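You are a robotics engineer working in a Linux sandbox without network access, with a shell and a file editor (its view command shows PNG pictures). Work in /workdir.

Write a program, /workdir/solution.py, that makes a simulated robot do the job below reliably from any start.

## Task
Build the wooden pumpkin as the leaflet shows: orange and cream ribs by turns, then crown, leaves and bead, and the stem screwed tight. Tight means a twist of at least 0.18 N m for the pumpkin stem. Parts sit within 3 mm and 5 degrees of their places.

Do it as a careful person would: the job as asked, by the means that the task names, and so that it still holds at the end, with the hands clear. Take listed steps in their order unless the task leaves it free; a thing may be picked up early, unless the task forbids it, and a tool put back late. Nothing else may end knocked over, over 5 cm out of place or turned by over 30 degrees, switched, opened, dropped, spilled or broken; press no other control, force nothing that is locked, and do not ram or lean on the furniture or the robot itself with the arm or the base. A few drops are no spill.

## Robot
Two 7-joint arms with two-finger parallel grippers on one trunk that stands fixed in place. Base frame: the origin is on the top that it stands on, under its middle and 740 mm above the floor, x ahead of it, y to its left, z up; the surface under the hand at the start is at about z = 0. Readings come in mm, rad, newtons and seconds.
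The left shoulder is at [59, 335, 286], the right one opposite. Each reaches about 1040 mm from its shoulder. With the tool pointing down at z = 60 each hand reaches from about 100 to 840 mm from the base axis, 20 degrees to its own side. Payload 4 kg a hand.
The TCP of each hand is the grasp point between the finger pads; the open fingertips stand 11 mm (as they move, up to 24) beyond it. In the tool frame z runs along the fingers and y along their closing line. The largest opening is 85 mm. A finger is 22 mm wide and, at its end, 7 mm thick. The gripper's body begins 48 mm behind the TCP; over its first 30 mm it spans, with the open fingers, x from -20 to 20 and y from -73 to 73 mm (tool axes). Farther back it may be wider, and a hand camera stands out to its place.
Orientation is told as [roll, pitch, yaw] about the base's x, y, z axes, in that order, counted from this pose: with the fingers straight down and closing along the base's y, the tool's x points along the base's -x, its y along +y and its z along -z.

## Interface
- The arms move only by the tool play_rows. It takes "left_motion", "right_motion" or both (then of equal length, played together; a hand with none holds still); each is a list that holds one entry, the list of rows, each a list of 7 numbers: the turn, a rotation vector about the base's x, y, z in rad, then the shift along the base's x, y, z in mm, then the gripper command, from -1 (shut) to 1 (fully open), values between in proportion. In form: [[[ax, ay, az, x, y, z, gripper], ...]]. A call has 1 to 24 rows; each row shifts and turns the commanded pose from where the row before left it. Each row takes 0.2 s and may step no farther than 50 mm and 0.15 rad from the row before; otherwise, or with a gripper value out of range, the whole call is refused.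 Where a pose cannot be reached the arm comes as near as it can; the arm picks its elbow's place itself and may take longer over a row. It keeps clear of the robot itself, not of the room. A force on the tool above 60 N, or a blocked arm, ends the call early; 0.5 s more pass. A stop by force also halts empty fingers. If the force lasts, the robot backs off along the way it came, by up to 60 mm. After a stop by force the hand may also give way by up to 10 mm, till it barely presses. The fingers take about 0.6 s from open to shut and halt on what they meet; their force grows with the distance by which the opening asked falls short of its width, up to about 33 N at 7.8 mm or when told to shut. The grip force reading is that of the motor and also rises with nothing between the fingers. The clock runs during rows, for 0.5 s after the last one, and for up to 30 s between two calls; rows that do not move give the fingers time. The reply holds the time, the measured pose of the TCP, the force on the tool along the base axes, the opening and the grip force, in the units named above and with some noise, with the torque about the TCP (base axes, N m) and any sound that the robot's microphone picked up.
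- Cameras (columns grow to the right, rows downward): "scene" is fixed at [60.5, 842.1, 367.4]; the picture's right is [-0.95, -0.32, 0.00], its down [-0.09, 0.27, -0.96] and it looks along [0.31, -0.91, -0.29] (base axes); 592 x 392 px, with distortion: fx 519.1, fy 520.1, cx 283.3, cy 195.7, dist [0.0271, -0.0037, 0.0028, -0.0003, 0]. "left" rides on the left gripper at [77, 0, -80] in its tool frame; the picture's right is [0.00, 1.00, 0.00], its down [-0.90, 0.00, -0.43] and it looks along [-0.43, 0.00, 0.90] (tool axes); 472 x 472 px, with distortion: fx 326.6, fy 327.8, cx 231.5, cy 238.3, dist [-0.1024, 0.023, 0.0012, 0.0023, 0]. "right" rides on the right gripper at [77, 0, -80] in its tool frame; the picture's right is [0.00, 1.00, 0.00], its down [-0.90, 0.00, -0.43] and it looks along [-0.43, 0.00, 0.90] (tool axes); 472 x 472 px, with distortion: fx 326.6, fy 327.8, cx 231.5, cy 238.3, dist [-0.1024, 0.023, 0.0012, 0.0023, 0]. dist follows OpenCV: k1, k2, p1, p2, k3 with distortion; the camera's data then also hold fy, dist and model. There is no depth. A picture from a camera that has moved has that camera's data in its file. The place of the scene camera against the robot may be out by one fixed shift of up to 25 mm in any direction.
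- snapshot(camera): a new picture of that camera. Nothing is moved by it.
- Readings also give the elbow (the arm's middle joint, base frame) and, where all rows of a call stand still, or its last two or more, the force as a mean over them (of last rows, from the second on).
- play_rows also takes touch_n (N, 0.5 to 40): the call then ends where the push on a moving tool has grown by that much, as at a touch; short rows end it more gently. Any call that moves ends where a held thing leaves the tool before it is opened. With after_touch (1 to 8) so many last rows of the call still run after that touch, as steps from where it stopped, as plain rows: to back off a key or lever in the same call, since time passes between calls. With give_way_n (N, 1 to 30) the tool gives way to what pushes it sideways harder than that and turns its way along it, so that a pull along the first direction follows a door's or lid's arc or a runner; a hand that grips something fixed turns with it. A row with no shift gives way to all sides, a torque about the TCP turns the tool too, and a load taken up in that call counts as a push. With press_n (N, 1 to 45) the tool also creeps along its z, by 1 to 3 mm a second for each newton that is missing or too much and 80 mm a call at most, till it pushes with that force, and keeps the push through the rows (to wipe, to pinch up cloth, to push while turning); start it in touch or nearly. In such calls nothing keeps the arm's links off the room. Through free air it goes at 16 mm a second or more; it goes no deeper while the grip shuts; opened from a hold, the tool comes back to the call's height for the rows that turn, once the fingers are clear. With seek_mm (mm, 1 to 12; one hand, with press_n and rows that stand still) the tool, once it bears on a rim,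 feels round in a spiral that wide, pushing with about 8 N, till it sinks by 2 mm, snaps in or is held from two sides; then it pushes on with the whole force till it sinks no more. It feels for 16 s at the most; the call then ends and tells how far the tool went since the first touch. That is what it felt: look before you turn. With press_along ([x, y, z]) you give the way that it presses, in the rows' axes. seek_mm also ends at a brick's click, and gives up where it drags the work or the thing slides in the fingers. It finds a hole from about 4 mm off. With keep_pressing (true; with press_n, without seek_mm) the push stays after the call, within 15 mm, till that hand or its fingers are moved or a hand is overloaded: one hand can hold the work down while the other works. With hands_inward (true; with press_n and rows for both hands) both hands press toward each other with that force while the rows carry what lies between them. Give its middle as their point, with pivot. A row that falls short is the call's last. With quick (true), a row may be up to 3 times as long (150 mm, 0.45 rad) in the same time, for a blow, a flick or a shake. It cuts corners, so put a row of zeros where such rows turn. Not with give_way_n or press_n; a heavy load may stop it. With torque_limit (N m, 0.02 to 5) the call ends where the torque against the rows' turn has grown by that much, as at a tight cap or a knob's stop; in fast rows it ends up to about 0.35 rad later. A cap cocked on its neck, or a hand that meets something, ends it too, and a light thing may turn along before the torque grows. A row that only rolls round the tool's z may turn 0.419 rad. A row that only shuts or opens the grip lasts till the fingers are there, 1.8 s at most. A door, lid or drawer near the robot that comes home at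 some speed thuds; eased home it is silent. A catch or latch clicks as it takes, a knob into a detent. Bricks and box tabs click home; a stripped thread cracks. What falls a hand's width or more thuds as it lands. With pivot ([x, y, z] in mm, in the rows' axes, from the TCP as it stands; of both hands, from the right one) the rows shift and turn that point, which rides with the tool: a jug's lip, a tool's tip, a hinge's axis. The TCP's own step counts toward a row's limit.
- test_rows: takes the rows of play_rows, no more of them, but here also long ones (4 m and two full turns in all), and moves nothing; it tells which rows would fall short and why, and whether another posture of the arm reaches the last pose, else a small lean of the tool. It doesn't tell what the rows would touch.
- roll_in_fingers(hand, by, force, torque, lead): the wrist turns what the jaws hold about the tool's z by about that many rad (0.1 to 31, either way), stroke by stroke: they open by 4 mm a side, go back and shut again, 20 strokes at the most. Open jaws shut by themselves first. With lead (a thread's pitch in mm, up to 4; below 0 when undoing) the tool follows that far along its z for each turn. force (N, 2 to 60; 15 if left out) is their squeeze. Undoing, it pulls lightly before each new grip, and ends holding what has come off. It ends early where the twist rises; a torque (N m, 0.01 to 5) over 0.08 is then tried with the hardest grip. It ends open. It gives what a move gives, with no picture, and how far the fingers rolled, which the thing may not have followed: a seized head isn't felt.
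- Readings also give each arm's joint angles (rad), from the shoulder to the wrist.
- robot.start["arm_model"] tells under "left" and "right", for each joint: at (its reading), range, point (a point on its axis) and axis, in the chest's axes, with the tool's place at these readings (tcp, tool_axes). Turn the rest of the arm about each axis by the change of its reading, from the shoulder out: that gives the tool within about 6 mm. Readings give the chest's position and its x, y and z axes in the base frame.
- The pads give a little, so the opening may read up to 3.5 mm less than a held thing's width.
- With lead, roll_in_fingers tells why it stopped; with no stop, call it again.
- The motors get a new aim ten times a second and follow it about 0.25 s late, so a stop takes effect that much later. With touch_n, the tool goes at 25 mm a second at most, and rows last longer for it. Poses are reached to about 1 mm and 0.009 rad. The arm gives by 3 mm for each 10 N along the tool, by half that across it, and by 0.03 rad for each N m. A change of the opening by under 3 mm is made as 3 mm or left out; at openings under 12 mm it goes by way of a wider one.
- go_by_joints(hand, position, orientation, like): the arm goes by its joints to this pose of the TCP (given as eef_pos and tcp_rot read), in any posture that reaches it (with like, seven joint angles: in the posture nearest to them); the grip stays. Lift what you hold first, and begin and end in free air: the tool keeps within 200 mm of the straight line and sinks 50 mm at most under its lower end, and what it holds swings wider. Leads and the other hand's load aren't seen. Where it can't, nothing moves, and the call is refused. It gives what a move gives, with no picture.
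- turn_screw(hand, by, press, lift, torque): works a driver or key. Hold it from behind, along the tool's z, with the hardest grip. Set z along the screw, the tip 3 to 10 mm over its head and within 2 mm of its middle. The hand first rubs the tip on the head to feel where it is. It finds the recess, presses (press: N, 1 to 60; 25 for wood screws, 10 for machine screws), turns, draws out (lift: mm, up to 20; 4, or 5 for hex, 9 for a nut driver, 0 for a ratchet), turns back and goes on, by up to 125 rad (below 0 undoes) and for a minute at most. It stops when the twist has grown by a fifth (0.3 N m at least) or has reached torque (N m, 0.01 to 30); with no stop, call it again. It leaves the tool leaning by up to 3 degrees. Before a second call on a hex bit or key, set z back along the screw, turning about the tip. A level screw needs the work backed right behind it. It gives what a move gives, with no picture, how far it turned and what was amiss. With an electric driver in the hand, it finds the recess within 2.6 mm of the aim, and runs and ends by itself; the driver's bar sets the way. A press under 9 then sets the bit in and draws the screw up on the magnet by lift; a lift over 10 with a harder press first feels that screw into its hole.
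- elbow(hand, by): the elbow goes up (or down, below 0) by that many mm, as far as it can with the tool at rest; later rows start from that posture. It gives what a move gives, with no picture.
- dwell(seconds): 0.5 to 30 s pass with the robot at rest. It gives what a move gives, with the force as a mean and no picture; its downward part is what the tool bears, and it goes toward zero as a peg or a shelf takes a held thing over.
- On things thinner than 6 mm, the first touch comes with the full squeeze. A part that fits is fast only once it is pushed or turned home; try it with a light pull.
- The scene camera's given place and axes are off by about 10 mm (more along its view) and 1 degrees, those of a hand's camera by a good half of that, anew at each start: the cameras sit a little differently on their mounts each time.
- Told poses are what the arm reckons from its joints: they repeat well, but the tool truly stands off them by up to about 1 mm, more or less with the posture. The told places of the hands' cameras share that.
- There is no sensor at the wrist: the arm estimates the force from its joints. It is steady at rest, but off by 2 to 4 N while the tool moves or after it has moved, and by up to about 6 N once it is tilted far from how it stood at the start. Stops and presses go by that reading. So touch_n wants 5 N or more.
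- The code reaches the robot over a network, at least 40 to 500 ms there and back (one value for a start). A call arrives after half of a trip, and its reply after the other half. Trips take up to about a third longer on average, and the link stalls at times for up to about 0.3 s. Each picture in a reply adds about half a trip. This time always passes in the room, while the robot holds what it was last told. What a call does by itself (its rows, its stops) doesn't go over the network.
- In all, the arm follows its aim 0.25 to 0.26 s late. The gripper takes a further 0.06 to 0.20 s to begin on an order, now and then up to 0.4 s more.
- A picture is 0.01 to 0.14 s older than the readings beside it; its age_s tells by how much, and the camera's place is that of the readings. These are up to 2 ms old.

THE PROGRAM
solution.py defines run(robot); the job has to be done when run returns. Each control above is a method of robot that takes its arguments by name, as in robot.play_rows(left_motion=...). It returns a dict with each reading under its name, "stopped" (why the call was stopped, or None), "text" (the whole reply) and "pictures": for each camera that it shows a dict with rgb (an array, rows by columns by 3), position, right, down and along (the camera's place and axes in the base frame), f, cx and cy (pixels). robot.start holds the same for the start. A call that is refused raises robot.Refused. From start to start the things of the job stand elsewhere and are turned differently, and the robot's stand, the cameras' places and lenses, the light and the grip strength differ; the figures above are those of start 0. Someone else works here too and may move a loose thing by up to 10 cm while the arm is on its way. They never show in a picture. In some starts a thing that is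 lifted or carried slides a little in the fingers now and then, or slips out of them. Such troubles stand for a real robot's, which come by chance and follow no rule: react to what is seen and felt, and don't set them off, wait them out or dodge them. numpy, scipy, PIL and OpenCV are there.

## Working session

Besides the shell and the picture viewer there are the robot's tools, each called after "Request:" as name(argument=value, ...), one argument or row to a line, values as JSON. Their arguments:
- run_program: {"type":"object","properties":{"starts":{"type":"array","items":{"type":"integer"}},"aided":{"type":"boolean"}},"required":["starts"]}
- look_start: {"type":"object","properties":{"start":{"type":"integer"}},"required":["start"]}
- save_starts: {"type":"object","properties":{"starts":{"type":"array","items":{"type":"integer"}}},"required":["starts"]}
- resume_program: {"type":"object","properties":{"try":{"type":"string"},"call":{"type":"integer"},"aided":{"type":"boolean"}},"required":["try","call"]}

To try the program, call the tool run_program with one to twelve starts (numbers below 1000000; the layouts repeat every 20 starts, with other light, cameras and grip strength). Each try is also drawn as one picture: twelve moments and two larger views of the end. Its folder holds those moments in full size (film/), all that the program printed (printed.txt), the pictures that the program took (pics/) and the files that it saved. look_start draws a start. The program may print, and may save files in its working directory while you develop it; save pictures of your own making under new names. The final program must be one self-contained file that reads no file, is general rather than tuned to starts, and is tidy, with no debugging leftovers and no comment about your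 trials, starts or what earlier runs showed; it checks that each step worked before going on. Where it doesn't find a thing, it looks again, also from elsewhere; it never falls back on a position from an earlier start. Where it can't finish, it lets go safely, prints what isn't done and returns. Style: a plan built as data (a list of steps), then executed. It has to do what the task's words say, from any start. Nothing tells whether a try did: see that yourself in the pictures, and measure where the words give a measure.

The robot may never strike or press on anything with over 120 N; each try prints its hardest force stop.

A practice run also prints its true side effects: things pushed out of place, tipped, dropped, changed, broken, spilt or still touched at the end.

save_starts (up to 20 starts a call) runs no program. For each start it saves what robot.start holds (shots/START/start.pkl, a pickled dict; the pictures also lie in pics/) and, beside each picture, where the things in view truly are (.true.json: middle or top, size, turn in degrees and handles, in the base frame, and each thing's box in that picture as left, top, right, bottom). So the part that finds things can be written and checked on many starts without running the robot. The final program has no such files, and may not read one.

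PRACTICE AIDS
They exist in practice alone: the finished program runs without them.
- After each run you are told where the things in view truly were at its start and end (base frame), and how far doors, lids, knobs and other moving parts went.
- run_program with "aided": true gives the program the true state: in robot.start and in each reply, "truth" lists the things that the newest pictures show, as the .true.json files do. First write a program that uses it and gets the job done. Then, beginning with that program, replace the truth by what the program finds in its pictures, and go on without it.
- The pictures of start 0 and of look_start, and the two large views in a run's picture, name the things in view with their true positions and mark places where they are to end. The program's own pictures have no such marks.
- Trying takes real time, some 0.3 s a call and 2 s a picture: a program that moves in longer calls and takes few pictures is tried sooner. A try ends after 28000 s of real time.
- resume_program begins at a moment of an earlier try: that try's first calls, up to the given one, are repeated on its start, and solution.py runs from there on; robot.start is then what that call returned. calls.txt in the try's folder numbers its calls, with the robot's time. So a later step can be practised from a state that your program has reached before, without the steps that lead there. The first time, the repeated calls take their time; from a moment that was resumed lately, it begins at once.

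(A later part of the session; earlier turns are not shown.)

```bash
cd /workdir && cat src/j_finding_again.py src/j_handling.py
```

```text
# ------------------------------------------------------------------ looking for things

# Where the hands look round from before anything is known: ahead, aside, up, the first yaw and the lean in degrees.
LOOKOUTS = [(350, 170, 440, 20, -8), (330, 80, 470, 50, 8)]
PUMPKIN_RANGE = Shape(Solid(circle(200, 24), [0, 215]))


def look_round(hand, lookout):
    """Pictures all round from high over the bench."""
    (x, y, z, first_yaw, lean), outward, views = lookout, np.sign(hand.arm.shoulder[1]), []
    poses = [flat(x, outward * y, outward * radians(yaw), z) @ turn(y=radians(lean)) @ DOWN for yaw in range(first_yaw, 331, 70)]
    for posture in hand.arm.inverse(np.array([*poses, flat(375, outward * 240, outward * np.pi, 430) @ DOWN]))[0]:
        if stopped := hand.follow([hand.posture, posture]):
            raise Failed(stopped)
        if len(views) < len(poses):
            views.append(hand.look())
    return views


def guess_pose(shop, thing, views, allowed=1.0):
    """Where the pictures' colours put a thing that rests on the bench, or None."""
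    allowed = np.float32(depth_within(shop.room.bench, GRID) > 12) * allowed
    shape, members = shop.room.whole(thing), family(shop, thing)
    colours = {colour for member in members for colour in member.colours}
    score, pose = likely_pose(views, shape, colours, thing.restings, shop.room.placed(members), allowed)
    log("   guess", thing.name, round(score, 2), carry(pose, shape.middle), round(np.degrees(yaw_of(pose))))
    return pose if score > 0.3 else None


def size_up(shop, views, names):
    """Finds the bench, these big things and the wall behind the leaflet. Tells whether all were found."""
    room, things = shop.room, [shop.things[name] for name in names]
    room.bench = bench_outline(views)
    for thing in things:
        thing.put(guess_pose(shop, thing, views))
    if any(thing.pose is None for thing in things):
        return False
    room.wall = max(sides_of(room.bench), key=lambda side: side[:3] @ shop.things["leaflet"].pose[:3, 0])
    doubt = 5 if all(hand.calibrated for hand in shop.hands) else 18
    room.wall[3] = max(room.wall[3] - doubt, *(room.wall[:3] @ hand.arm.shoulder + 92 for hand in shop.hands))
    choose_rests(shop)
    return True


def colour_share(view, thing):
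    """How much of a thing's middle plane shows its colours."""
    pixels = view.pixels(carry(thing.pose, thing.shape.points))
    return view.sample(colour_votes(view, thing.colours, []), pixels[None])[0, :, 0].mean()


def settle(shop, thing, view, pose):
    """Fits a thing to a close picture from a guess, which may be turned end for end or, for the base, by some slots."""
    before, fits = thing.pose, []
    ways = 10 if thing is shop.base and shop.room.on(thing) else 1 if thing.shape in ROUND else 2
    for way in range(ways):
        thing.put(pivoted(pose, thing.shape.middle, 2 * np.pi * way / ways))
        fit = fit_on_bench(shop, thing, view, 15, SLOT_ANGLE / 2 if thing is shop.base else 0.25)
        thing.put(fit.pose)
        fits.append((fit.share + 0.2 * sum(colour_share(view, part) for part in shop.room.on(thing)), fit))
    fit = max(fits, key=lambda scored: scored[0])[1]
    log("   settle", thing.name, [(round(a, 2), round(b.share, 2), b.count) for a, b in fits], true_offset(shop, None, fit.pose, thing))
    thing.put(fit.pose if fit.share > 0.6 and seen(fit) else before)
    return thing.place is fit.pose


def least_seen(shop, thing, views, hope):
    """The point of the bench round which most hope is left that the pictures have not ruled out."""
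    known = shop.room.placed(family(shop, thing))
    weight = from_above(views, [colour_votes(view, thing.colours, known) for view in views], 0)[1]
    left = hope * np.exp(-weight / 0.5) * (shop.room.distance(GRID + (0, 0, 5), known + shop.room.fixed, 20) > 10)
    return GRID.reshape(-1, 3)[(cv2.GaussianBlur(left, (0, 0), 50 / CELL) * (left > 0.3 * hope)).argmax()]


def hopes(shop, thing):
    """For each cell of the grid, how likely the thing is there: on the bench, and near its last place."""
    hope = 1.0 * (depth_within(shop.room.bench, GRID) > 12)
    return hope if thing.pose is None else hope / (1 + (norm((GRID - thing.middle)[..., :2], axis=-1) / 150) ** 4)


def search(shop, thing, views=()):
    """Finds a thing on the bench: in the given pictures, else round its last place, else where no picture has shown."""
    views, allowed, hope = list(views), np.ones(GRID.shape[:2], np.float32), hopes(shop, thing)
    for _ in range(16):
        pose = guess_pose(shop, thing, views, allowed) if views else None
        point = least_seen(shop, thing, views, hope) if pose is None else carry(pose, thing.shape.middle)
        distance = 400 if pose is None else 190 + norm(thing.shape.high - thing.shape.middle)
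        distance += 140 * bool(shop.room.unsure)
        log("   search", thing.name, "at", point, distance, "call", shop.robot.n)
        with suppress(NoWay):
            views.append(look_at(shop, point, distance, leaning(unlike=views[-1:]), without=family(shop, thing)))
            if pose is not None and settle(shop, thing, views[-1], pose):
                return
        near = norm((GRID - point)[..., :2], axis=-1) < 30
        hope[near] = 0
        allowed[near] *= 1 if pose is None else 0.6
    raise NoWay(f"the {thing.name} is not to be found")


def strays(shop, part, view, close):
    """The votes for a part's colours in a picture, where they don't belong to something else.

    From afar the drawings on the leaflet could pass for the part; from close by they can't.
    """
    own_colours = {RACK: ["beech"], LEAFLET: ["paper"] if close else COLOURS}
    others = [(own_colours.get(thing.shape, thing.colours), thing.shape, thing.pose)
              for thing in shop.room.things if thing is not part and thing.pose is not None]
    return stray_votes(view, part.colours, others + [(COLOURS, *fixed) for fixed in shop.room.fixed])


def settle_anyhow(shop, part, views, poses):
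    """Fits a part to close pictures from several sides: lying flat if it seems to, else from one of these poses."""
    others, middle = in_the_way(shop, part), carry(poses[0], part.shape.middle)
    fits = [fit_pose(views, part.shape, right_way_up(part, pose), (4, 4, 4, 0.1, 0.1, 0.1), others, stages=(4, 3, 2, 1, 0))
            for pose in poses]
    lying = guess_pose(shop, part, views, np.float32(norm((GRID - middle)[..., :2], axis=-1) < 80))
    if lying is not None:
        fit = fit_pose(views, part.shape, lying, (4, 4, 0, 0, 0, 0.1), others, stages=(4, 3, 2, 1, 0))
        fits.append(fit._replace(share=fit.share + 0.06))
    fit = max(fits, key=lambda fit: fit.share * (fit.count >= 50))
    log("   anyhow", part.name, [(round(f.share, 2), f.count) for f in fits], lying is not None, true_offset(shop, None, fit.pose, part))
    if fit.share > 0.72 and fit.count >= 50:
        part.put(fit.pose)
    return part.place is fit.pose


def revealing(part, pose, views):
    """The wish for a slanting view from a new side that shows a part at this pose well: a rib by its face."""
    def cost(cameras):
        edgewise = 1 - np.abs(cameras[:, :3, 2] @ pose[:3, 1]) if part.shape is RIB else 0
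        return leaning((-20, 0), views)(cameras) + 5 * edgewise
    return cost


def search_part(shop, part):
    """Finds a part that may have fallen, and so may lie flat, stand on edge or lean on something."""
    views, votes, close, doubted, poses = [], [], [], [], []
    hope, point, spotted = hopes(shop, part), part.middle * (1, 1, 0), False
    for _ in range(18):
        log("   search part", part.name, "at", point, spotted, "call", shop.robot.n)
        distance = 200 + norm(part.shape.high - part.shape.middle) if spotted else 400
        wish = revealing(part, poses[0], views[-3:]) if spotted else leaning(unlike=views[-1:])
        with suppress(NoWay):
            views.append(look_at(shop, point, distance, wish, without=[part]))
            votes.append(strays(shop, part, views[-1], spotted))
            close += [(point, views[-1])] if spotted else []
        cells = SPACE + point * (1, 1, 0)
        field = filled(views, votes, cells) * (depth_within(shop.room.bench, cells[:, :, :1]) > 0)
        for spot in doubted:
            field[norm(cells - spot, axis=-1) < 60] *= 0.7
        score, poses = loose_poses(field, cells[0, 0, 0], part.shape)
        hope[norm((GRID - point)[..., :2], axis=-1) < 30] = 0
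        spotted = score > 0.2
        point = carry(poses[0], part.shape.middle) if spotted else least_seen(shop, part, views, hope)
        near = [view for target, view in close if norm(target - point) < 90]
        log("      score", round(score, 2), point, len(near))
        if spotted and len(near) >= 2:
            if settle_anyhow(shop, part, near[-3:], poses):
                return
            doubted.append(point)
    raise NoWay(f"the {part.name} is not to be found")


def find_again(shop, thing):
    """Finds a thing that has been moved or has slipped from the fingers."""
    if thing is shop.base:
        shop.room.unsure = [(PUMPKIN_RANGE, thing.pose)]
        for hand in shop.hands:
            rest(shop, hand)
    for hand in shop.hands:
        if hand.load is None:
            hand.grip(85)
    if thing.shape in (BASE, RACK):
        search(shop, thing)
        shop.room.unsure = []
        return
    if thing.seat and norm((thing.pose - thing.seat.pose)[:2, 3]) < 40:
        thing.put(thing.seat.place, thing.seat.support)
        view = look_at(shop, thing.middle, 250, leaning((0, 20)), without=[thing])
        measure(shop, thing.support, view)
        if sits(shop, thing, view):
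            return
    thing.put(flat(*thing.middle[:2], 0) @ thing.restings[0])
    thing.seat = None
    search_part(shop, thing)


# ------------------------------------------------------------------ choosing how to bring a part to its place

class Spot:
    """A place for a part: on the bench (support None), on a thing, or in the air for the taker's move."""

    def __init__(self, place, support=None, cost=0.0, taker=None):
        self.place, self.support, self.cost, self.taker = place, support, cost, taker

    @property
    def pose(self):
        return self.place if self.support is None else self.support.pose @ self.place


Move = namedtuple("Move", "hand grasp goal cost")
STAND_OFF = shift(z=-85)


def way_out(thing, pose, support, tool):
    """The tool's poses as it draws a part from its place out into free air."""
    if support is None:
        return [tool, *(shift(z=12) @ tool @ shift(z=-back) for back in (0, 40, 95)[:2 + (thing.shape is RIB)])]
    if thing.shape is RIB:
        return [tool, shift(z=14) @ tool, shift(*pose[:3, :3] @ [20, 0, 44]) @ tool]
    return [tool, shift(z=max(ROD_TOP - pose[2, 3], 0) + 30) @ tool]


def room_at(shop, hand, thing, grasp, spot):
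    """The clearance for taking a part from this spot, or for leaving it there."""
    around, load = shop.around(hand, family(shop, thing)), carry(inv(grasp.pose), thing.shape.points)
    on_rod = spot.support is shop.base and thing.shape is not RIB
    tool = shift(z=12 * on_rod) @ spot.pose @ grasp.pose
    if spot.taker:
        return room_to_hand_over(shop, hand, thing, tool, load, spot)
    room = room_along(shop, hand, [tool, tool @ STAND_OFF], grasp.opening, around)
    if room > 0:
        way = way_out(thing, spot.pose, spot.support, tool)
        room = min(room, room_along(shop, hand, way, grasp.width, around),
                   room_along(shop, hand, way[2:] or way[1:], grasp.width, around, load))
    return room


def room_for_taking(shop, hand, thing, grasp, start):
    """The same for taking it; each grasp that has missed it where it lies asks for more."""
    if start is None:
        return 7
    return room_at(shop, hand, thing, grasp, start) - 4 * thing.misses * (start.place is thing.pose)


def room_to_hand_over(shop, giver, thing, tool, load, spot):
    taker, grasp = spot.taker.hand, spot.taker.grasp
    other_tool, postures = spot.pose @ grasp.pose, giver.arm.inverse(np.array([tool, tool @ STAND_OFF]))[0]
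    around = shop.around(taker, [thing], postures[0])
    room = room_along(shop, taker, [other_tool, other_tool @ STAND_OFF], grasp.opening, around)
    if room > 0:
        around = shop.around(giver, [thing], taker.arm.inverse(other_tool[None])[0][0])
        room = min(room, room_along(shop, giver, [tool, tool @ STAND_OFF], 42, around),
                   room_along(shop, giver, [tool], 42, shop.around(giver, [thing]), load))
    return room


def choose_move(shop, thing, start, goals, holds, onward=bool):
    """The easiest move from a spot (None: the part is in the hand) to any goal from which onward finds a way."""
    options, places = [], np.array([goal.pose for goal in goals]).reshape(-1, 1, 4, 4)
    for hand, grasps in holds:
        grasps = [grasp for grasp in grasps if grasp.fits or not any(goal.support is shop.base for goal in goals)]
        tools = np.array([grasp.pose for grasp in grasps]).reshape(-1, 4, 4)
        costs, joints = np.array([grasp.cost + 0.7 * (hand is not shop.working) for grasp in grasps]), hand.posture[None]
        if start and grasps:
            efforts, joints = effort(hand, start.pose @ tools)
            costs += efforts + 0.3 * effort(hand, start.pose @ tools @ STAND_OFF)[0]
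        usable = np.nonzero(np.isfinite(costs))[0]
        if len(usable) and goals:
            efforts, there = effort(hand, (places @ tools[usable]).reshape(-1, 4, 4))
            total = (efforts.reshape(len(goals), -1) + costs[usable] + np.array([[goal.cost] for goal in goals])
                     + 0.2 * joint_way(there.reshape(len(goals), -1, 7), joints[usable] if start else joints))
            options += [(total[k, n], hand, grasps[usable[n]], goals[k]) for k, n in np.argwhere(np.isfinite(total))]
    room_to_take, checks, best = {}, 0, None
    for cost, hand, grasp, goal in sorted(options, key=lambda option: option[0]):
        if best and cost >= best.cost - 0.3 or checks > (60 if best else 600):
            break
        if (hand, id(grasp)) not in room_to_take:
            room_to_take[hand, id(grasp)] = room_for_taking(shop, hand, thing, grasp, start)
        room = room_to_take[hand, id(grasp)]
        if room > 1 and (not best or cost + max(7 - room, 0) < best.cost) and onward(goal):
            room, checks = min(room, room_at(shop, hand, thing, grasp, goal)), checks + 1
            if room > 1 and (not best or cost + max(7 - room, 0) < best.cost):
                best = Move(hand, grasp, goal, cost + max(7 - room, 0))
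    return best


def crowding(shop, thing, points):
    """How bad each of these points on the bench is for a part: near other things, or far from the robot's front."""
    obstacles = shop.room.placed(family(shop, thing)) + shop.room.fixed
    room = shop.room.distance(points, obstacles, 200) - norm(thing.shape.high - thing.shape.middle)
    return np.maximum(130 - room, 0) / 30 + norm(points[:, :2] - (380, 0), axis=1) / 200, room


def free_stops(shop, thing, restings):
    """Spots on the bench with room around them."""
    points = np.array([(x, y, 5.0) for x in range(-100, 700, 50) for y in range(-600, 601, 50)])
    points = points[depth_within(shop.room.bench, points) > 110]
    costs, room = crowding(shop, thing, points)
    return [Spot(flat(*points[k, :2], radians(yaw)) @ resting, cost=costs[k])
            for k in np.argsort(costs)[:25] if room[k] > 25 for yaw in range(0, 360, 30) for resting in restings]


def meetings(thing, taker):
    """Spots in the air in front of the robot, for passing a rib to the hand that makes this move."""
    slants = [*itertools.product((-50, -35, 35, 50), (0, -25, 25)), (0, -60), (0, -40), (0, 40), (0, 60)]
    poses = np.array([flat(x, y, radians(yaw), 330) @ turn(x=radians(tilt)) @ turn(y=radians(lean)) @ shift(*-thing.shape.middle)
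                      for x, y in ((380, 0), (380, 130), (380, -130), (280, 0)) for yaw in range(0, 360, 30)
                      for tilt, lean in slants])
    costs = effort(taker.hand, poses @ taker.grasp.pose)[0] + effort(taker.hand, poses @ taker.grasp.pose @ STAND_OFF)[0]
    return [Spot(pose, cost=cost, taker=taker) for pose, cost in zip(poses, costs) if np.isfinite(cost)]


def holds_of(shop, thing, start):
    if start is None:
        return [(thing.support, [thing.support.grasp._replace(pose=inv(thing.place))])]
    return [(hand, thing.grasps) for hand in shop.hands]


def last_moves(shop, thing, goals):
    """For each hand that has one, the best way to fit a part, if it could hold it as it liked."""
    return list(filter(None, (choose_move(shop, thing, None, goals, [(hand, thing.grasps)]) for hand in shop.hands)))


def hand_over(shop, rib, start, endings):
    """The best move that passes a rib, held lower down, to the other hand for one of these last moves."""
    moves = [choose_move(shop, rib, start, meetings(rib, ending), [(giver, [grasp for grasp in grasps if not grasp.fits])])
             for giver, grasps in holds_of(shop, rib, start) for ending in endings if ending.hand is not giver]
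    return min(filter(None, moves), key=lambda move: move.cost, default=None)


def next_move(shop, thing, goals):
    """The next move toward a part's goals, or None: straight there if it can be, else by the other hand or by stops."""
    here = None if thing.support in shop.hands else Spot(thing.place, thing.support)
    if move := choose_move(shop, thing, here, goals, holds_of(shop, thing, here)):
        return move
    endings, stops = last_moves(shop, thing, goals), free_stops(shop, thing, thing.restings)

    @lru_cache(maxsize=None)
    def first_move(start, stops_left):
        holds = holds_of(shop, thing, start)
        if stops_left:
            return choose_move(shop, thing, start, stops, holds, lambda stop: first_move(stop, stops_left - 1))
        return hand_over(shop, thing, start, endings) if thing.shape is RIB else choose_move(shop, thing, start, goals, holds)

    return (first_move(here, 0) or first_move(here, 1) or first_move(here, 2)) if endings else None


# A way to get a part out of a corner. The kind is "grasp", "press" (shut fingertips on it) or "push" (behind it).
Drag = namedtuple("Drag", "kind grasp way cost")


def open_ways(shop, thing):
    """The straight ways along the bench on which a part meets nothing."""
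    points, obstacles = carry(thing.pose, thing.shape.points), shop.room.placed([thing]) + shop.room.fixed
    ways = np.array([(*way, 0) for length in (35, 70, 105) for way in circle(length, 24)])
    swept = points + ways[:, None, None] * np.linspace(0.2, 1, 9)[:, None, None]
    room = shop.room.distance(swept, obstacles, 20).min((1, 2))
    needed = min(shop.room.distance(points, obstacles, 20).min() - 1, room.max() - 1, 3)
    return ways[(room > needed) & (depth_within(shop.room.bench, swept).min((1, 2)) > 15)]


def some_drag(thing, way, cost, chance):
    """One of the holds, by chance, with which a part can be moved this way. Only what lies flat follows a press well."""
    kind, points = chance.choice(["grasp", "press", "push", "push"]), carry(thing.pose, thing.shape.points)
    if kind == "grasp":
        grasp = thing.grasps[chance.integers(len(thing.grasps))]
        return Drag(kind, grasp, way, cost + 0.3 * grasp.cost)
    spots = [(x, 0, z) for x, z, *_ in RIB_STATIONS] if thing.shape is RIB else [thing.shape.middle]
    spot, lean = carry(thing.pose, chance.choice(spots)), chance.normal(size=2) * (0.3, 0.45)
    line = spot + np.outer(np.arange(0, 90, 0.5), (0, 0, 1) if kind == "press" else -unit(way))
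    tip = line[np.argmax(thing.shape.distance(thing.pose, line) > (0 if kind == "press" else chance.uniform(10, 18)))]
    lever = (spot - points.mean(0)) * (1, 1, 0)
    if kind == "press":
        cost += norm(lever) / 30 + norm(lean) + 5 * (points[:, 2].max() > 16)
    else:
        cost += 1 + norm(tip - spot) / 30 + norm(np.cross(lever, unit(way))) / (60 if lever @ way > 0 else 25)
        tip[2] = max(tip[2] - chance.uniform(0, 8), 2.5)
    tool = turn(z=chance.uniform(0, 2 * np.pi)) @ turn(*lean) @ DOWN
    fingers = carry(tool, finger_shape(0).edges.point)
    tool[:3, 3] = tip - fingers[fingers[:, 2] < fingers[:, 2].min() + 1].mean(0)
    return Drag(kind, Grasp(inv(thing.pose) @ tool, 0, 0, 0, False), way, cost + 2 * norm(lean))


def choose_drag(shop, thing):
    """The hand and the drag by which a part is best brought into the open. No two calls choose quite alike."""
    ways, chance, options, found = open_ways(shop, thing), np.random.default_rng(), [], []
    if len(ways):
        costs = 1.5 * crowding(shop, thing, thing.middle + ways)[0] + chance.uniform(0, 1, len(ways))
        drags = [some_drag(thing, ways[k], costs[k], chance) for k in chance.integers(len(ways), size=12000)]
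        tools = thing.pose @ np.array([drag.grasp.pose for drag in drags])
        options = [(drag.cost + cost, hand, drag, tool) for hand in shop.hands
                   for cost, drag, tool in zip(effort(hand, tools)[0], drags, tools) if np.isfinite(cost)]
    for cost, hand, drag, tool in sorted(options, key=lambda option: option[0]):
        end, around, room = shift(*drag.way) @ tool, shop.around(hand, [thing]), 12
        legs = [([tool], around), ([tool, tool @ STAND_OFF], shop.around(hand) if drag.kind == "push" else around),
                ([tool, end, end @ STAND_OFF], around)]
        if all((room := min(room, room_along(shop, hand, leg, drag.grasp.opening, near))) > 1 for leg, near in legs):
            found.append((cost - room / 4, hand, drag))
        if len(found) == 12:
            break
    if not found:
        raise NoWay(f"no hand can get at the {thing.name}")
    return min(found, key=lambda option: option[0])[1:]
```

```bash
cd /workdir && cat src/k_fitting.py src/l_plan.py
```

```text
# ------------------------------------------------------------------ taking, passing and fitting parts

def approach(shop, thing, hand, grasp):
    """Brings a hand to a part, by a last look at it. Tells whether it got there."""
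    hand.grip(grasp.opening)
    try:
        travel(shop, hand, thing.pose @ grasp.pose @ STAND_OFF)
    except NoWay:
        thing.misses += 1
        raise
    if thing.support not in shop.hands:
        measure(shop, thing.support or thing, hand.look())
    tool = thing.pose @ grasp.pose
    hand.glide(tool @ shift(z=-32))
    hand.move(tool, step=5, touch_n=9)
    return apart(hand.pose, tool) < 4.5


def close_on(shop, thing, hand, grasp):
    if arrived := approach(shop, thing, hand, grasp):
        hand.grip(0)
    log("   gripped", arrived, hand.width, grasp.width, hand.force)
    if not arrived or abs(hand.width - grasp.width) > 0.2 * grasp.width + 2:
        hand.grip(grasp.opening)
        hand.move(hand.aim @ STAND_OFF)
        thing.misses += 1
        raise Failed(f"the {thing.name} was not taken over") if thing.support in shop.hands else Lost(thing)
    thing.misses = 0


def take(shop, thing, move):
    """Takes a part from the bench, its rack or the other hand."""
    hand, grasp, support = move.hand, move.grasp, thing.support
    close_on(shop, thing, hand, grasp)
    pose, place = thing.pose, inv(hand.pose) @ thing.pose
    closing = turn(*np.cross(place[:3, :3] @ grasp.pose[:3, 1], (0, 1, 0)))
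    thing.put(shift(y=-(closing @ place @ grasp.pose)[1, 3]) @ closing @ place, hand)
    hand.load, hand.grasp = thing, grasp
    if support in shop.hands:
        let_go(support)
    else:
        way = way_out(thing, pose, support, hand.aim)
        hand.glide(way[1], step=5)
        hand.glide(way[-1])


def let_go(hand):
    hand.load = None
    hand.grip(min(hand.width + 10, 85))
    hand.glide(hand.aim @ STAND_OFF)


def pass_on(shop, thing, move):
    hand = move.hand
    travel(shop, hand, move.goal.pose @ inv(thing.place))
    if not check_hold(shop, hand, hand.look()) or edge_on(hand) or thing.misses:
        look_over_load(shop, hand)
    take(shop, thing, move.goal.taker)


def set_down(shop, thing, move):
    hand, pose = move.hand, move.goal.pose
    travel(shop, hand, way_out(thing, pose, None, pose @ inv(thing.place))[-1])
    know_hold(shop, hand, hand.look())
    if not hand.move(shift(z=8) @ pose @ inv(thing.place), step=5, touch_n=12):
        hand.move(shift(z=-14) @ hand.aim, step=2, touch_n=6)
    thing.put(pose)
    thing.misses = 0
    let_go(hand)
    measure(shop, thing, hand.look())


def put_aside(shop, thing):
    """Leaves a held part at a free spot on the bench: in a way in which it rests, else as it hangs in the fingers."""
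    hanging = DOWN @ thing.place
    lowest = min(carry(hanging, thing.shape.points)[:, 2].min(), -fingertip(thing.support.width))
    log("NOTE put aside", thing.name, "call", shop.robot.n)
    for restings in (thing.restings, [shift(*-carry(hanging, thing.shape.middle)[:2], -lowest) @ hanging]):
        if move := choose_move(shop, thing, None, free_stops(shop, thing, restings), holds_of(shop, thing, None)):
            return set_down(shop, thing, move)
    raise NoWay(f"there is no room to put the {thing.name} down")


def drag_out(shop, thing):
    """Draws a part that can't be taken where it is along the bench into the open."""
    hand, drag = choose_drag(shop, thing)
    log("NOTE drag", thing.name, hand.side, drag.kind, round(drag.cost, 2), drag.way, "call", shop.robot.n)
    if approach(shop, thing, hand, drag.grasp):
        hand.grip(0)
        end = shift(*drag.way) @ hand.aim
        if drag.kind == "press":
            hand.press([hand.aim] * 3 + list(pose_line([hand.aim, end], 5.5)[1:]), 7)
        else:
            hand.move(end, step=5, touch_n=11)
        hand.grip(drag.grasp.opening)
        thing.put(shift(*drag.way / 2) @ thing.pose)
    thing.misses = 0
    hand.move(shift(z=4) @ hand.aim, shift(z=4) @ hand.aim @ STAND_OFF, step=10)
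    find_again(shop, thing)


def shift_base(shop):
    """Lifts the base by its rod and sets it down a little farther from what crowds it."""
    base = shop.base
    ways = np.array([(0, 0, 0), *((*way, 0) for way in circle(42, 24))])
    obstacles = shop.room.placed(family(shop, base)) + shop.room.fixed
    room = np.minimum(shop.room.distance(base.middle + ways, obstacles, 200), 170)
    spots = [Spot(shift(*way) @ base.pose, cost=-gain / 3) for way, gain in zip(ways, room - room[0]) if gain > 15]
    move = choose_move(shop, base, Spot(base.place), spots, [(hand, base.grasps) for hand in shop.hands if not hand.load])
    if not move or shop.things["crown"].support is base:
        raise NoWay("there is no room round the pumpkin")
    hand = move.hand
    log("NOTE shift base", hand.side, (move.goal.pose - base.pose)[:3, 3], "call", shop.robot.n)
    close_on(shop, base, hand, move.grasp)
    end = move.goal.pose @ move.grasp.pose
    hand.move(shift(z=12) @ hand.aim, shift(z=12) @ end, end, step=4)
    base.put(move.goal.pose)
    let_go(hand)
    measure(shop, base, hand.look())


def make_room(shop, thing, goals, turn_of_base):
    """Does something about a part that has no way to its place: puts it down, drags it out or shifts the base."""
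    if thing.support in shop.hands:
        return put_aside(shop, thing)
    remedies = [partial(drag_out, shop, thing), partial(shift_base, shop)]
    if thing.support or not last_moves(shop, thing, goals):
        remedies.pop(0)
    elif turn_of_base and norm(thing.middle - shop.base.middle) < 220:
        remedies.reverse()
    for remedy in remedies:
        with suppress(NoWay):
            return remedy()
    raise NoWay(f"no hand has a way to bring the {thing.name}")


def steer(hand, tip, goal):
    """Brings a point of the load over a goal. The joints stick, so it goes by what they read."""
    for _ in range(3):
        error = (goal - carry(hand.load.pose, tip))[:2]
        if norm(error) < 0.35:
            break
        hand.glide(shift(*error * (0.9 if norm(error) > 1 else 0.7)) @ hand.aim)


def height_over(seat, hand):
    return (inv(seat) @ hand.load.pose)[2, 3]


def sink(hand, seat, height, force=7):
    """Lowers the load toward a height over its seat till it is held up. Tells how high it is then."""
    stopped = hand.move(shift(z=height - height_over(seat, hand)) @ hand.aim, step=2, touch_n=force)
    log("      sink to", round(height, 1), carry(inv(seat) @ hand.load.pose, RIB_TABS).ravel() - RIB_TABS.ravel() if hand.load.shape is RIB else (inv(seat) @ hand.load.pose)[:3, 3], hand.force, bool(stopped))
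    return height_over(seat, hand)


def sink_rib(hand, seat):
    """Lowers a rib into its slots; if only the upper tab catches, it circles a little under a light push."""
    height = sink(hand, seat, -5)
    for radius in (1.2, 2.0):
        if 2.2 < height < TAB_LENGTH - 1.2:
            ring = [seat[:3, :3] @ (x, 0.7 * y, 0) for x, y in circle(radius, 8)]
            hand.press([shift(*way) @ hand.aim for way in ring] + [hand.aim] * 2, 9)
            height = height_over(seat, hand)
            log("      sink to wiggle", carry(inv(seat) @ hand.load.pose, RIB_TABS).ravel() - RIB_TABS.ravel(), hand.force, True)
    return abs(height) < 2.5


def sink_on_rod(hand, seat, entry):
    """Lowers a part over the rod; if it bears on the rod's end, it feels round for its hole."""
    shape = hand.load.shape
    passed = entry - (1.7 if shape is STEM else 3.3)
    if sink(hand, seat, entry - 10) > passed:
        hand.press([hand.aim] * 2, 8, seek_mm=3)
        log("      seek", height_over(seat, hand), hand.force)
    if shape is STEM or height_over(seat, hand) > passed:
        return height_over(seat, hand) < passed
    end = 8 if shape is CROWN else -2.5
    return height_over(seat, hand) < end + 4 or sink(hand, seat, end, 12) < end + 6


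def sight_pumpkin(shop, hand):
    view = hand.look()
    measure(shop, shop.base, view)
    return view


def enter(shop, hand, place, offset):
    """One try at lowering the load into its place, aiming beside it by the offset. Tells whether it went in."""
    thing = hand.load
    tip, entry = (RIB_TABS.mean(0), TAB_LENGTH) if thing.shape is RIB else (np.zeros(3), ROD_TOP - place[2, 3])
    if hand.move(shift(z=entry + 12) @ shop.base.pose @ place @ inv(thing.place), step=5, touch_n=8):
        return False
    check_hold(shop, hand, sight_pumpkin(shop, hand))
    seat = shop.base.pose @ place
    if hand.move(seat @ shift(*offset, entry + 3) @ inv(thing.place), step=3, touch_n=7):
        return False
    steer(hand, tip, carry(seat @ shift(*offset), tip))
    return sink_rib(hand, seat) if thing.shape is RIB else sink_on_rod(hand, seat, entry)


# Each try: the offset to aim at, and whether the other hand first looks at the load.
TRIES = [((0, 0), False), ((0, 0), True), ((0, 1.2), False), ((0, -1.2), False), ((1.2, 0), True), ((-1.2, 0), False),
         ((-1.2, 1.4), False), ((1.2, -1.4), True), ((1.2, 1.4), False), ((-1.2, -1.4), False)]


def fit_part(shop, thing, move):
    """Brings the held part to its place on the pumpkin and leaves it there."""
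    hand, place = move.hand, move.goal.place

    def hover():
        seat = shop.base.pose @ place
        return way_out(thing, seat, shop.base, seat @ inv(thing.place))[-1]

    above = shift(z=ROD_TOP + 20 - carry(hover() @ thing.place, thing.shape.points)[:, 2].min()) @ hover()
    high = thing.shape is RIB and room_along(shop, hand, [above], hand.width, shop.around(hand), carried_points(hand)) > 5
    travel(shop, hand, above if high else hover())
    know_hold(shop, hand, sight_pumpkin(shop, hand))
    travel(shop, hand, hover())
    thing.seat = move.goal
    for offset, look_first in TRIES:
        if look_first and thing.shape is RIB:
            look_over_load(shop, hand)
        if enter(shop, hand, place, offset):
            break
        hand.glide(shift(z=14) @ hand.aim, hover(), step=7)
    else:
        thing.misses += 2
        raise Failed(f"the {thing.name} does not go in")
    thing.put(place, shop.base)
    let_go(hand)
    if not sits(shop, thing, sight_pumpkin(shop, hand)):
        raise Lost(thing)


def bring(shop, thing, places):
    """Brings a part to one of its places on the pumpkin, by as many moves as it takes."""
    for moves in itertools.count():
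        if thing.support is shop.base:
            return
        if moves == 9:
            raise NoWay(f"the {thing.name} gets no nearer to its place")
        goals = [Spot(place, shop.base) for place in places(shop, thing)]
        badly_held = thing.support in shop.hands and thing.misses > 1
        move = None if badly_held else next_move(shop, thing, goals)
        if move is None:
            make_room(shop, thing, goals, moves % 3 == 2)
            continue
        log(thing.name, move.hand.side, "cost", round(move.cost, 2), "to", "hand" if move.goal.taker else "base" if move.goal.support else move.goal.place[:3, 3], "call", shop.robot.n, "t", shop.robot.last["time"], "cpu", round(time.process_time()))
        if move.hand.load is None:
            thing.seat = thing.support and Spot(thing.place, thing.support)
            take(shop, thing, move)
        (pass_on if move.goal.taker else fit_part if move.goal.support else set_down)(shop, thing, move)
        checkpoint(shop, thing.name)


def turning_grip(shop, part, angle):
    """The hand and the grasp with which a part on the rod is best turned clockwise by this angle."""
    options = []
    for hand in shop.hands:
        for grasp in filter(lambda grasp: grasp.fits, part.grasps):
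            start, end = (part.pose @ turn(z=-way) @ grasp.pose for way in (0, angle))
            cost = effort(hand, np.array([start, end]))[0].sum() + grasp.cost
            if np.isfinite(cost):
                options.append((cost, hand, grasp, [start @ STAND_OFF, start, end, end @ STAND_OFF]))
    for _, hand, grasp, corners in sorted(options, key=lambda option: option[0]):
        if room_along(shop, hand, corners, grasp.opening, shop.around(hand, [part])) > 1:
            return hand, grasp
    raise NoWay(f"no hand has room to turn the {part.name}")


def roll(hand, angle, step, **options):
    """Rolls the hand clockwise about its fingers."""
    parts = np.linspace(0, angle, 2 + int(abs(angle) / step))[1:]
    return hand.play([hand.aim @ turn(z=part) for part in parts], **options)


def straighten(shop, leaf):
    """Turns a leaf on the rod till it points the way it should."""
    for _ in range(3):
        error = yaw_of(inv(leaf.seat.place) @ leaf.place)
        if abs(error) < radians(2.5):
            return
        hand, grasp = turning_grip(shop, leaf, error)
        log("NOTE straighten", leaf.name, np.degrees(error))
        close_on(shop, leaf, hand, grasp)
        hand.glide(leaf.seat.pose @ grasp.pose)
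        leaf.put(leaf.seat.place, shop.base)
        let_go(hand)
        if not sits(shop, leaf, sight_pumpkin(shop, hand)):
            raise Lost(leaf)


def base_turned(shop, hand):
    """Whether the base is seen to have turned from where it was. If so, that is noted."""
    fit = fit_on_bench(shop, shop.base, hand.look(), 6, 0.22)
    angle = yaw_of(inv(shop.base.pose) @ fit.pose)
    log("      base turned?", round(fit.share, 2), fit.count, np.degrees(angle).round(1), (fit.pose - shop.base.pose)[:3, 3])
    if turned := seen(fit) and angle < -radians(4):
        shop.base.put(fit.pose)
    return turned


def tighten(shop, stem):
    """Screws the stem down till it turns no more: it forces the fingers apart, or the whole pumpkin turns along.

    Either takes about twice the twist that is asked. The last part of a turn is made in small steps.
    """
    hand, grasp = turning_grip(shop, stem, STROKE)
    close_on(shop, stem, hand, grasp)
    left, width = STROKE, hand.width
    for _ in range(70):
        to_seat = (stem.place[2, 3] - STEM_SEAT) / PITCH * 2 * np.pi
        angle = min(left, max(to_seat, STROKE / 10))
        if stopped := roll(hand, angle, 0.14):
            raise Failed(stopped)
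        stem.put(stem.place @ flat(0, 0, -angle, -PITCH * angle / (2 * np.pi)), shop.base)
        left, width = left - angle, min(width, hand.width)
        log("   stroke", round(to_seat - angle, 2), hand.pose[:3, 3], hand.width, hand.force, hand.moment)
        if to_seat < 0.5 and (hand.width > width + 1.3 or base_turned(shop, hand)):
            let_go(hand)
            return
        if left < 0.01:
            hand.grip(grasp.opening)
            roll(hand, -STROKE, 0.4)
            hand.grip(0)
            left = STROKE
        if hand.width < grasp.width - 5:
            let_go(hand)
            raise Lost(stem)
    let_go(hand)
    raise NoWay("the stem does not get tight")


# ------------------------------------------------------------------ the plan

def withdraw(shop, hand):
    """Draws a hand back from close quarters: a load straight up, empty fingers back the way they point."""
    if room_along(shop, hand, [hand.pose], hand.width, shop.around(hand), carried_points(hand)) < 10:
        hand.move(shift(z=60) @ hand.aim if hand.load else hand.aim @ shift(z=-60), step=6)


def persist(shop, action, tries=8):
    """Does something until it has worked, setting things right after each mishap."""
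    lost = []
    while True:
        try:
            while lost:
                find_again(shop, lost[-1])
                lost.pop()
            return action()
        except Failed as mishap:
            log("MISHAP", repr(mishap), "call", shop.robot.n)
            checkpoint(shop, "mishap")
            tries -= 3 if isinstance(mishap, NoWay) else 1
            if tries <= 0:
                raise
            if isinstance(mishap, Lost) and mishap.thing not in lost:
                lost.append(mishap.thing)
            if isinstance(mishap, NoWay):
                for hand in shop.hands:
                    hand.rest, hand.spare_rest = hand.spare_rest, hand.rest
            withdraw(shop, shop.working)


def survey(shop):
    """Finds everything on the bench, and how the hands' cameras sit."""
    for hand in shop.hands:
        outward = np.sign(hand.arm.shoulder[1])
        hand.glide(shift(z=50) @ hand.aim, step=30)
        hand.swing_to(flat(375, outward * 240, outward * radians(30), 430) @ DOWN)
    views = []
    for lookout in LOOKOUTS:
        for hand in shop.hands:
            views += look_round(hand, lookout)
            hand.tint = bench_tint([view for view in views if view.hand is hand])
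        if size_up(shop, views, ["leaflet", "base", "orange rack", "cream rack"]):
            break
    else:
        raise NoWay("the leaflet, the base and the racks are not all to be seen")
    for hand in reversed(shop.hands):
        persist(shop, partial(calibrate, shop, hand))
    size_up(shop, views, ["leaflet"])
    for name in ("orange rack", "cream rack", "crown", "large leaf", "small leaf", "bead", "stem"):
        persist(shop, partial(search, shop, shop.things[name], views))


def free_slots(shop, rib):
    """The slots in which this rib keeps the colours by turns."""
    taken = {round(yaw_of(part.place) / SLOT_ANGLE) % 10: part.colours for part in shop.room.on(shop.base)}
    return [turn(z=slot * SLOT_ANGLE) for slot in range(10) if slot not in taken
            and all((colours == rib.colours) == ((slot - other) % 2 == 0) for other, colours in taken.items())]


def on_rod(height, reference="orange rib 1", angles=range(0, 360, 15)):
    """The places on the rod at this height, pointing at these angles from a part that is already fitted."""
    return lambda shop, part: [flat(0, 0, yaw_of(shop.things[reference].seat.place) + radians(angle), height) for angle in angles]


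Step = namedtuple("Step", "action part details")
PLAN = [
    *(Step(bring, f"{colour} rib {number}", [free_slots]) for colour in ("orange", "cream") for number in range(1, 6)),
    Step(bring, "crown", [on_rod(134)]),
    Step(bring, "large leaf", [on_rod(146, "orange rib 1", range(206, 566, 72))]),
    Step(straighten, "large leaf", []),
    Step(bring, "small leaf", [on_rod(154, "large leaf", [131])]),
    Step(straighten, "small leaf", []),
    Step(bring, "bead", [on_rod(162)]),
    Step(bring, "stem", [on_rod(180)]),
    Step(tighten, "stem", []),
]


def carry_out(shop, steps):
    """Takes these steps; one that is already done, and still holds, takes no time."""
    for action, part, details in steps:
        action(shop, shop.things[part], *details)


def stand_clear(shop):
    """Puts down whatever a hand still holds and takes both hands away from the work."""
    for hand in shop.hands:
        with suppress(Failed, shop.robot.Refused):
            withdraw(shop, hand)
            if hand.load:
                put_aside(shop, hand.load)
        with suppress(Failed, shop.robot.Refused):
            rest(shop, hand)


def run(robot):
    robot = Spy(robot)
    try:
        shop, done = Shop(robot) if "STATE" not in globals() else resumed_shop(robot, STATE_N, STATE), 0
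        try:
            if "STATE" not in globals():
                survey(shop)
                checkpoint(shop, "surveyed")
            while done < len(PLAN) and not globals().get("SURVEY_ONLY"):
                persist(shop, partial(carry_out, shop, PLAN[:done + 1]))
                done += 1
        except (Failed, robot.Refused) as reason:
            print(f"Stopped: {reason}. Not done:", ", ".join(f"{step.action.__name__} {step.part}" for step in PLAN[done:]))
            log("STOPPED", reason)
            robot.save()
        if shop.room.wall is not None:
            stand_clear(shop)
    finally:
        robot.save()
```

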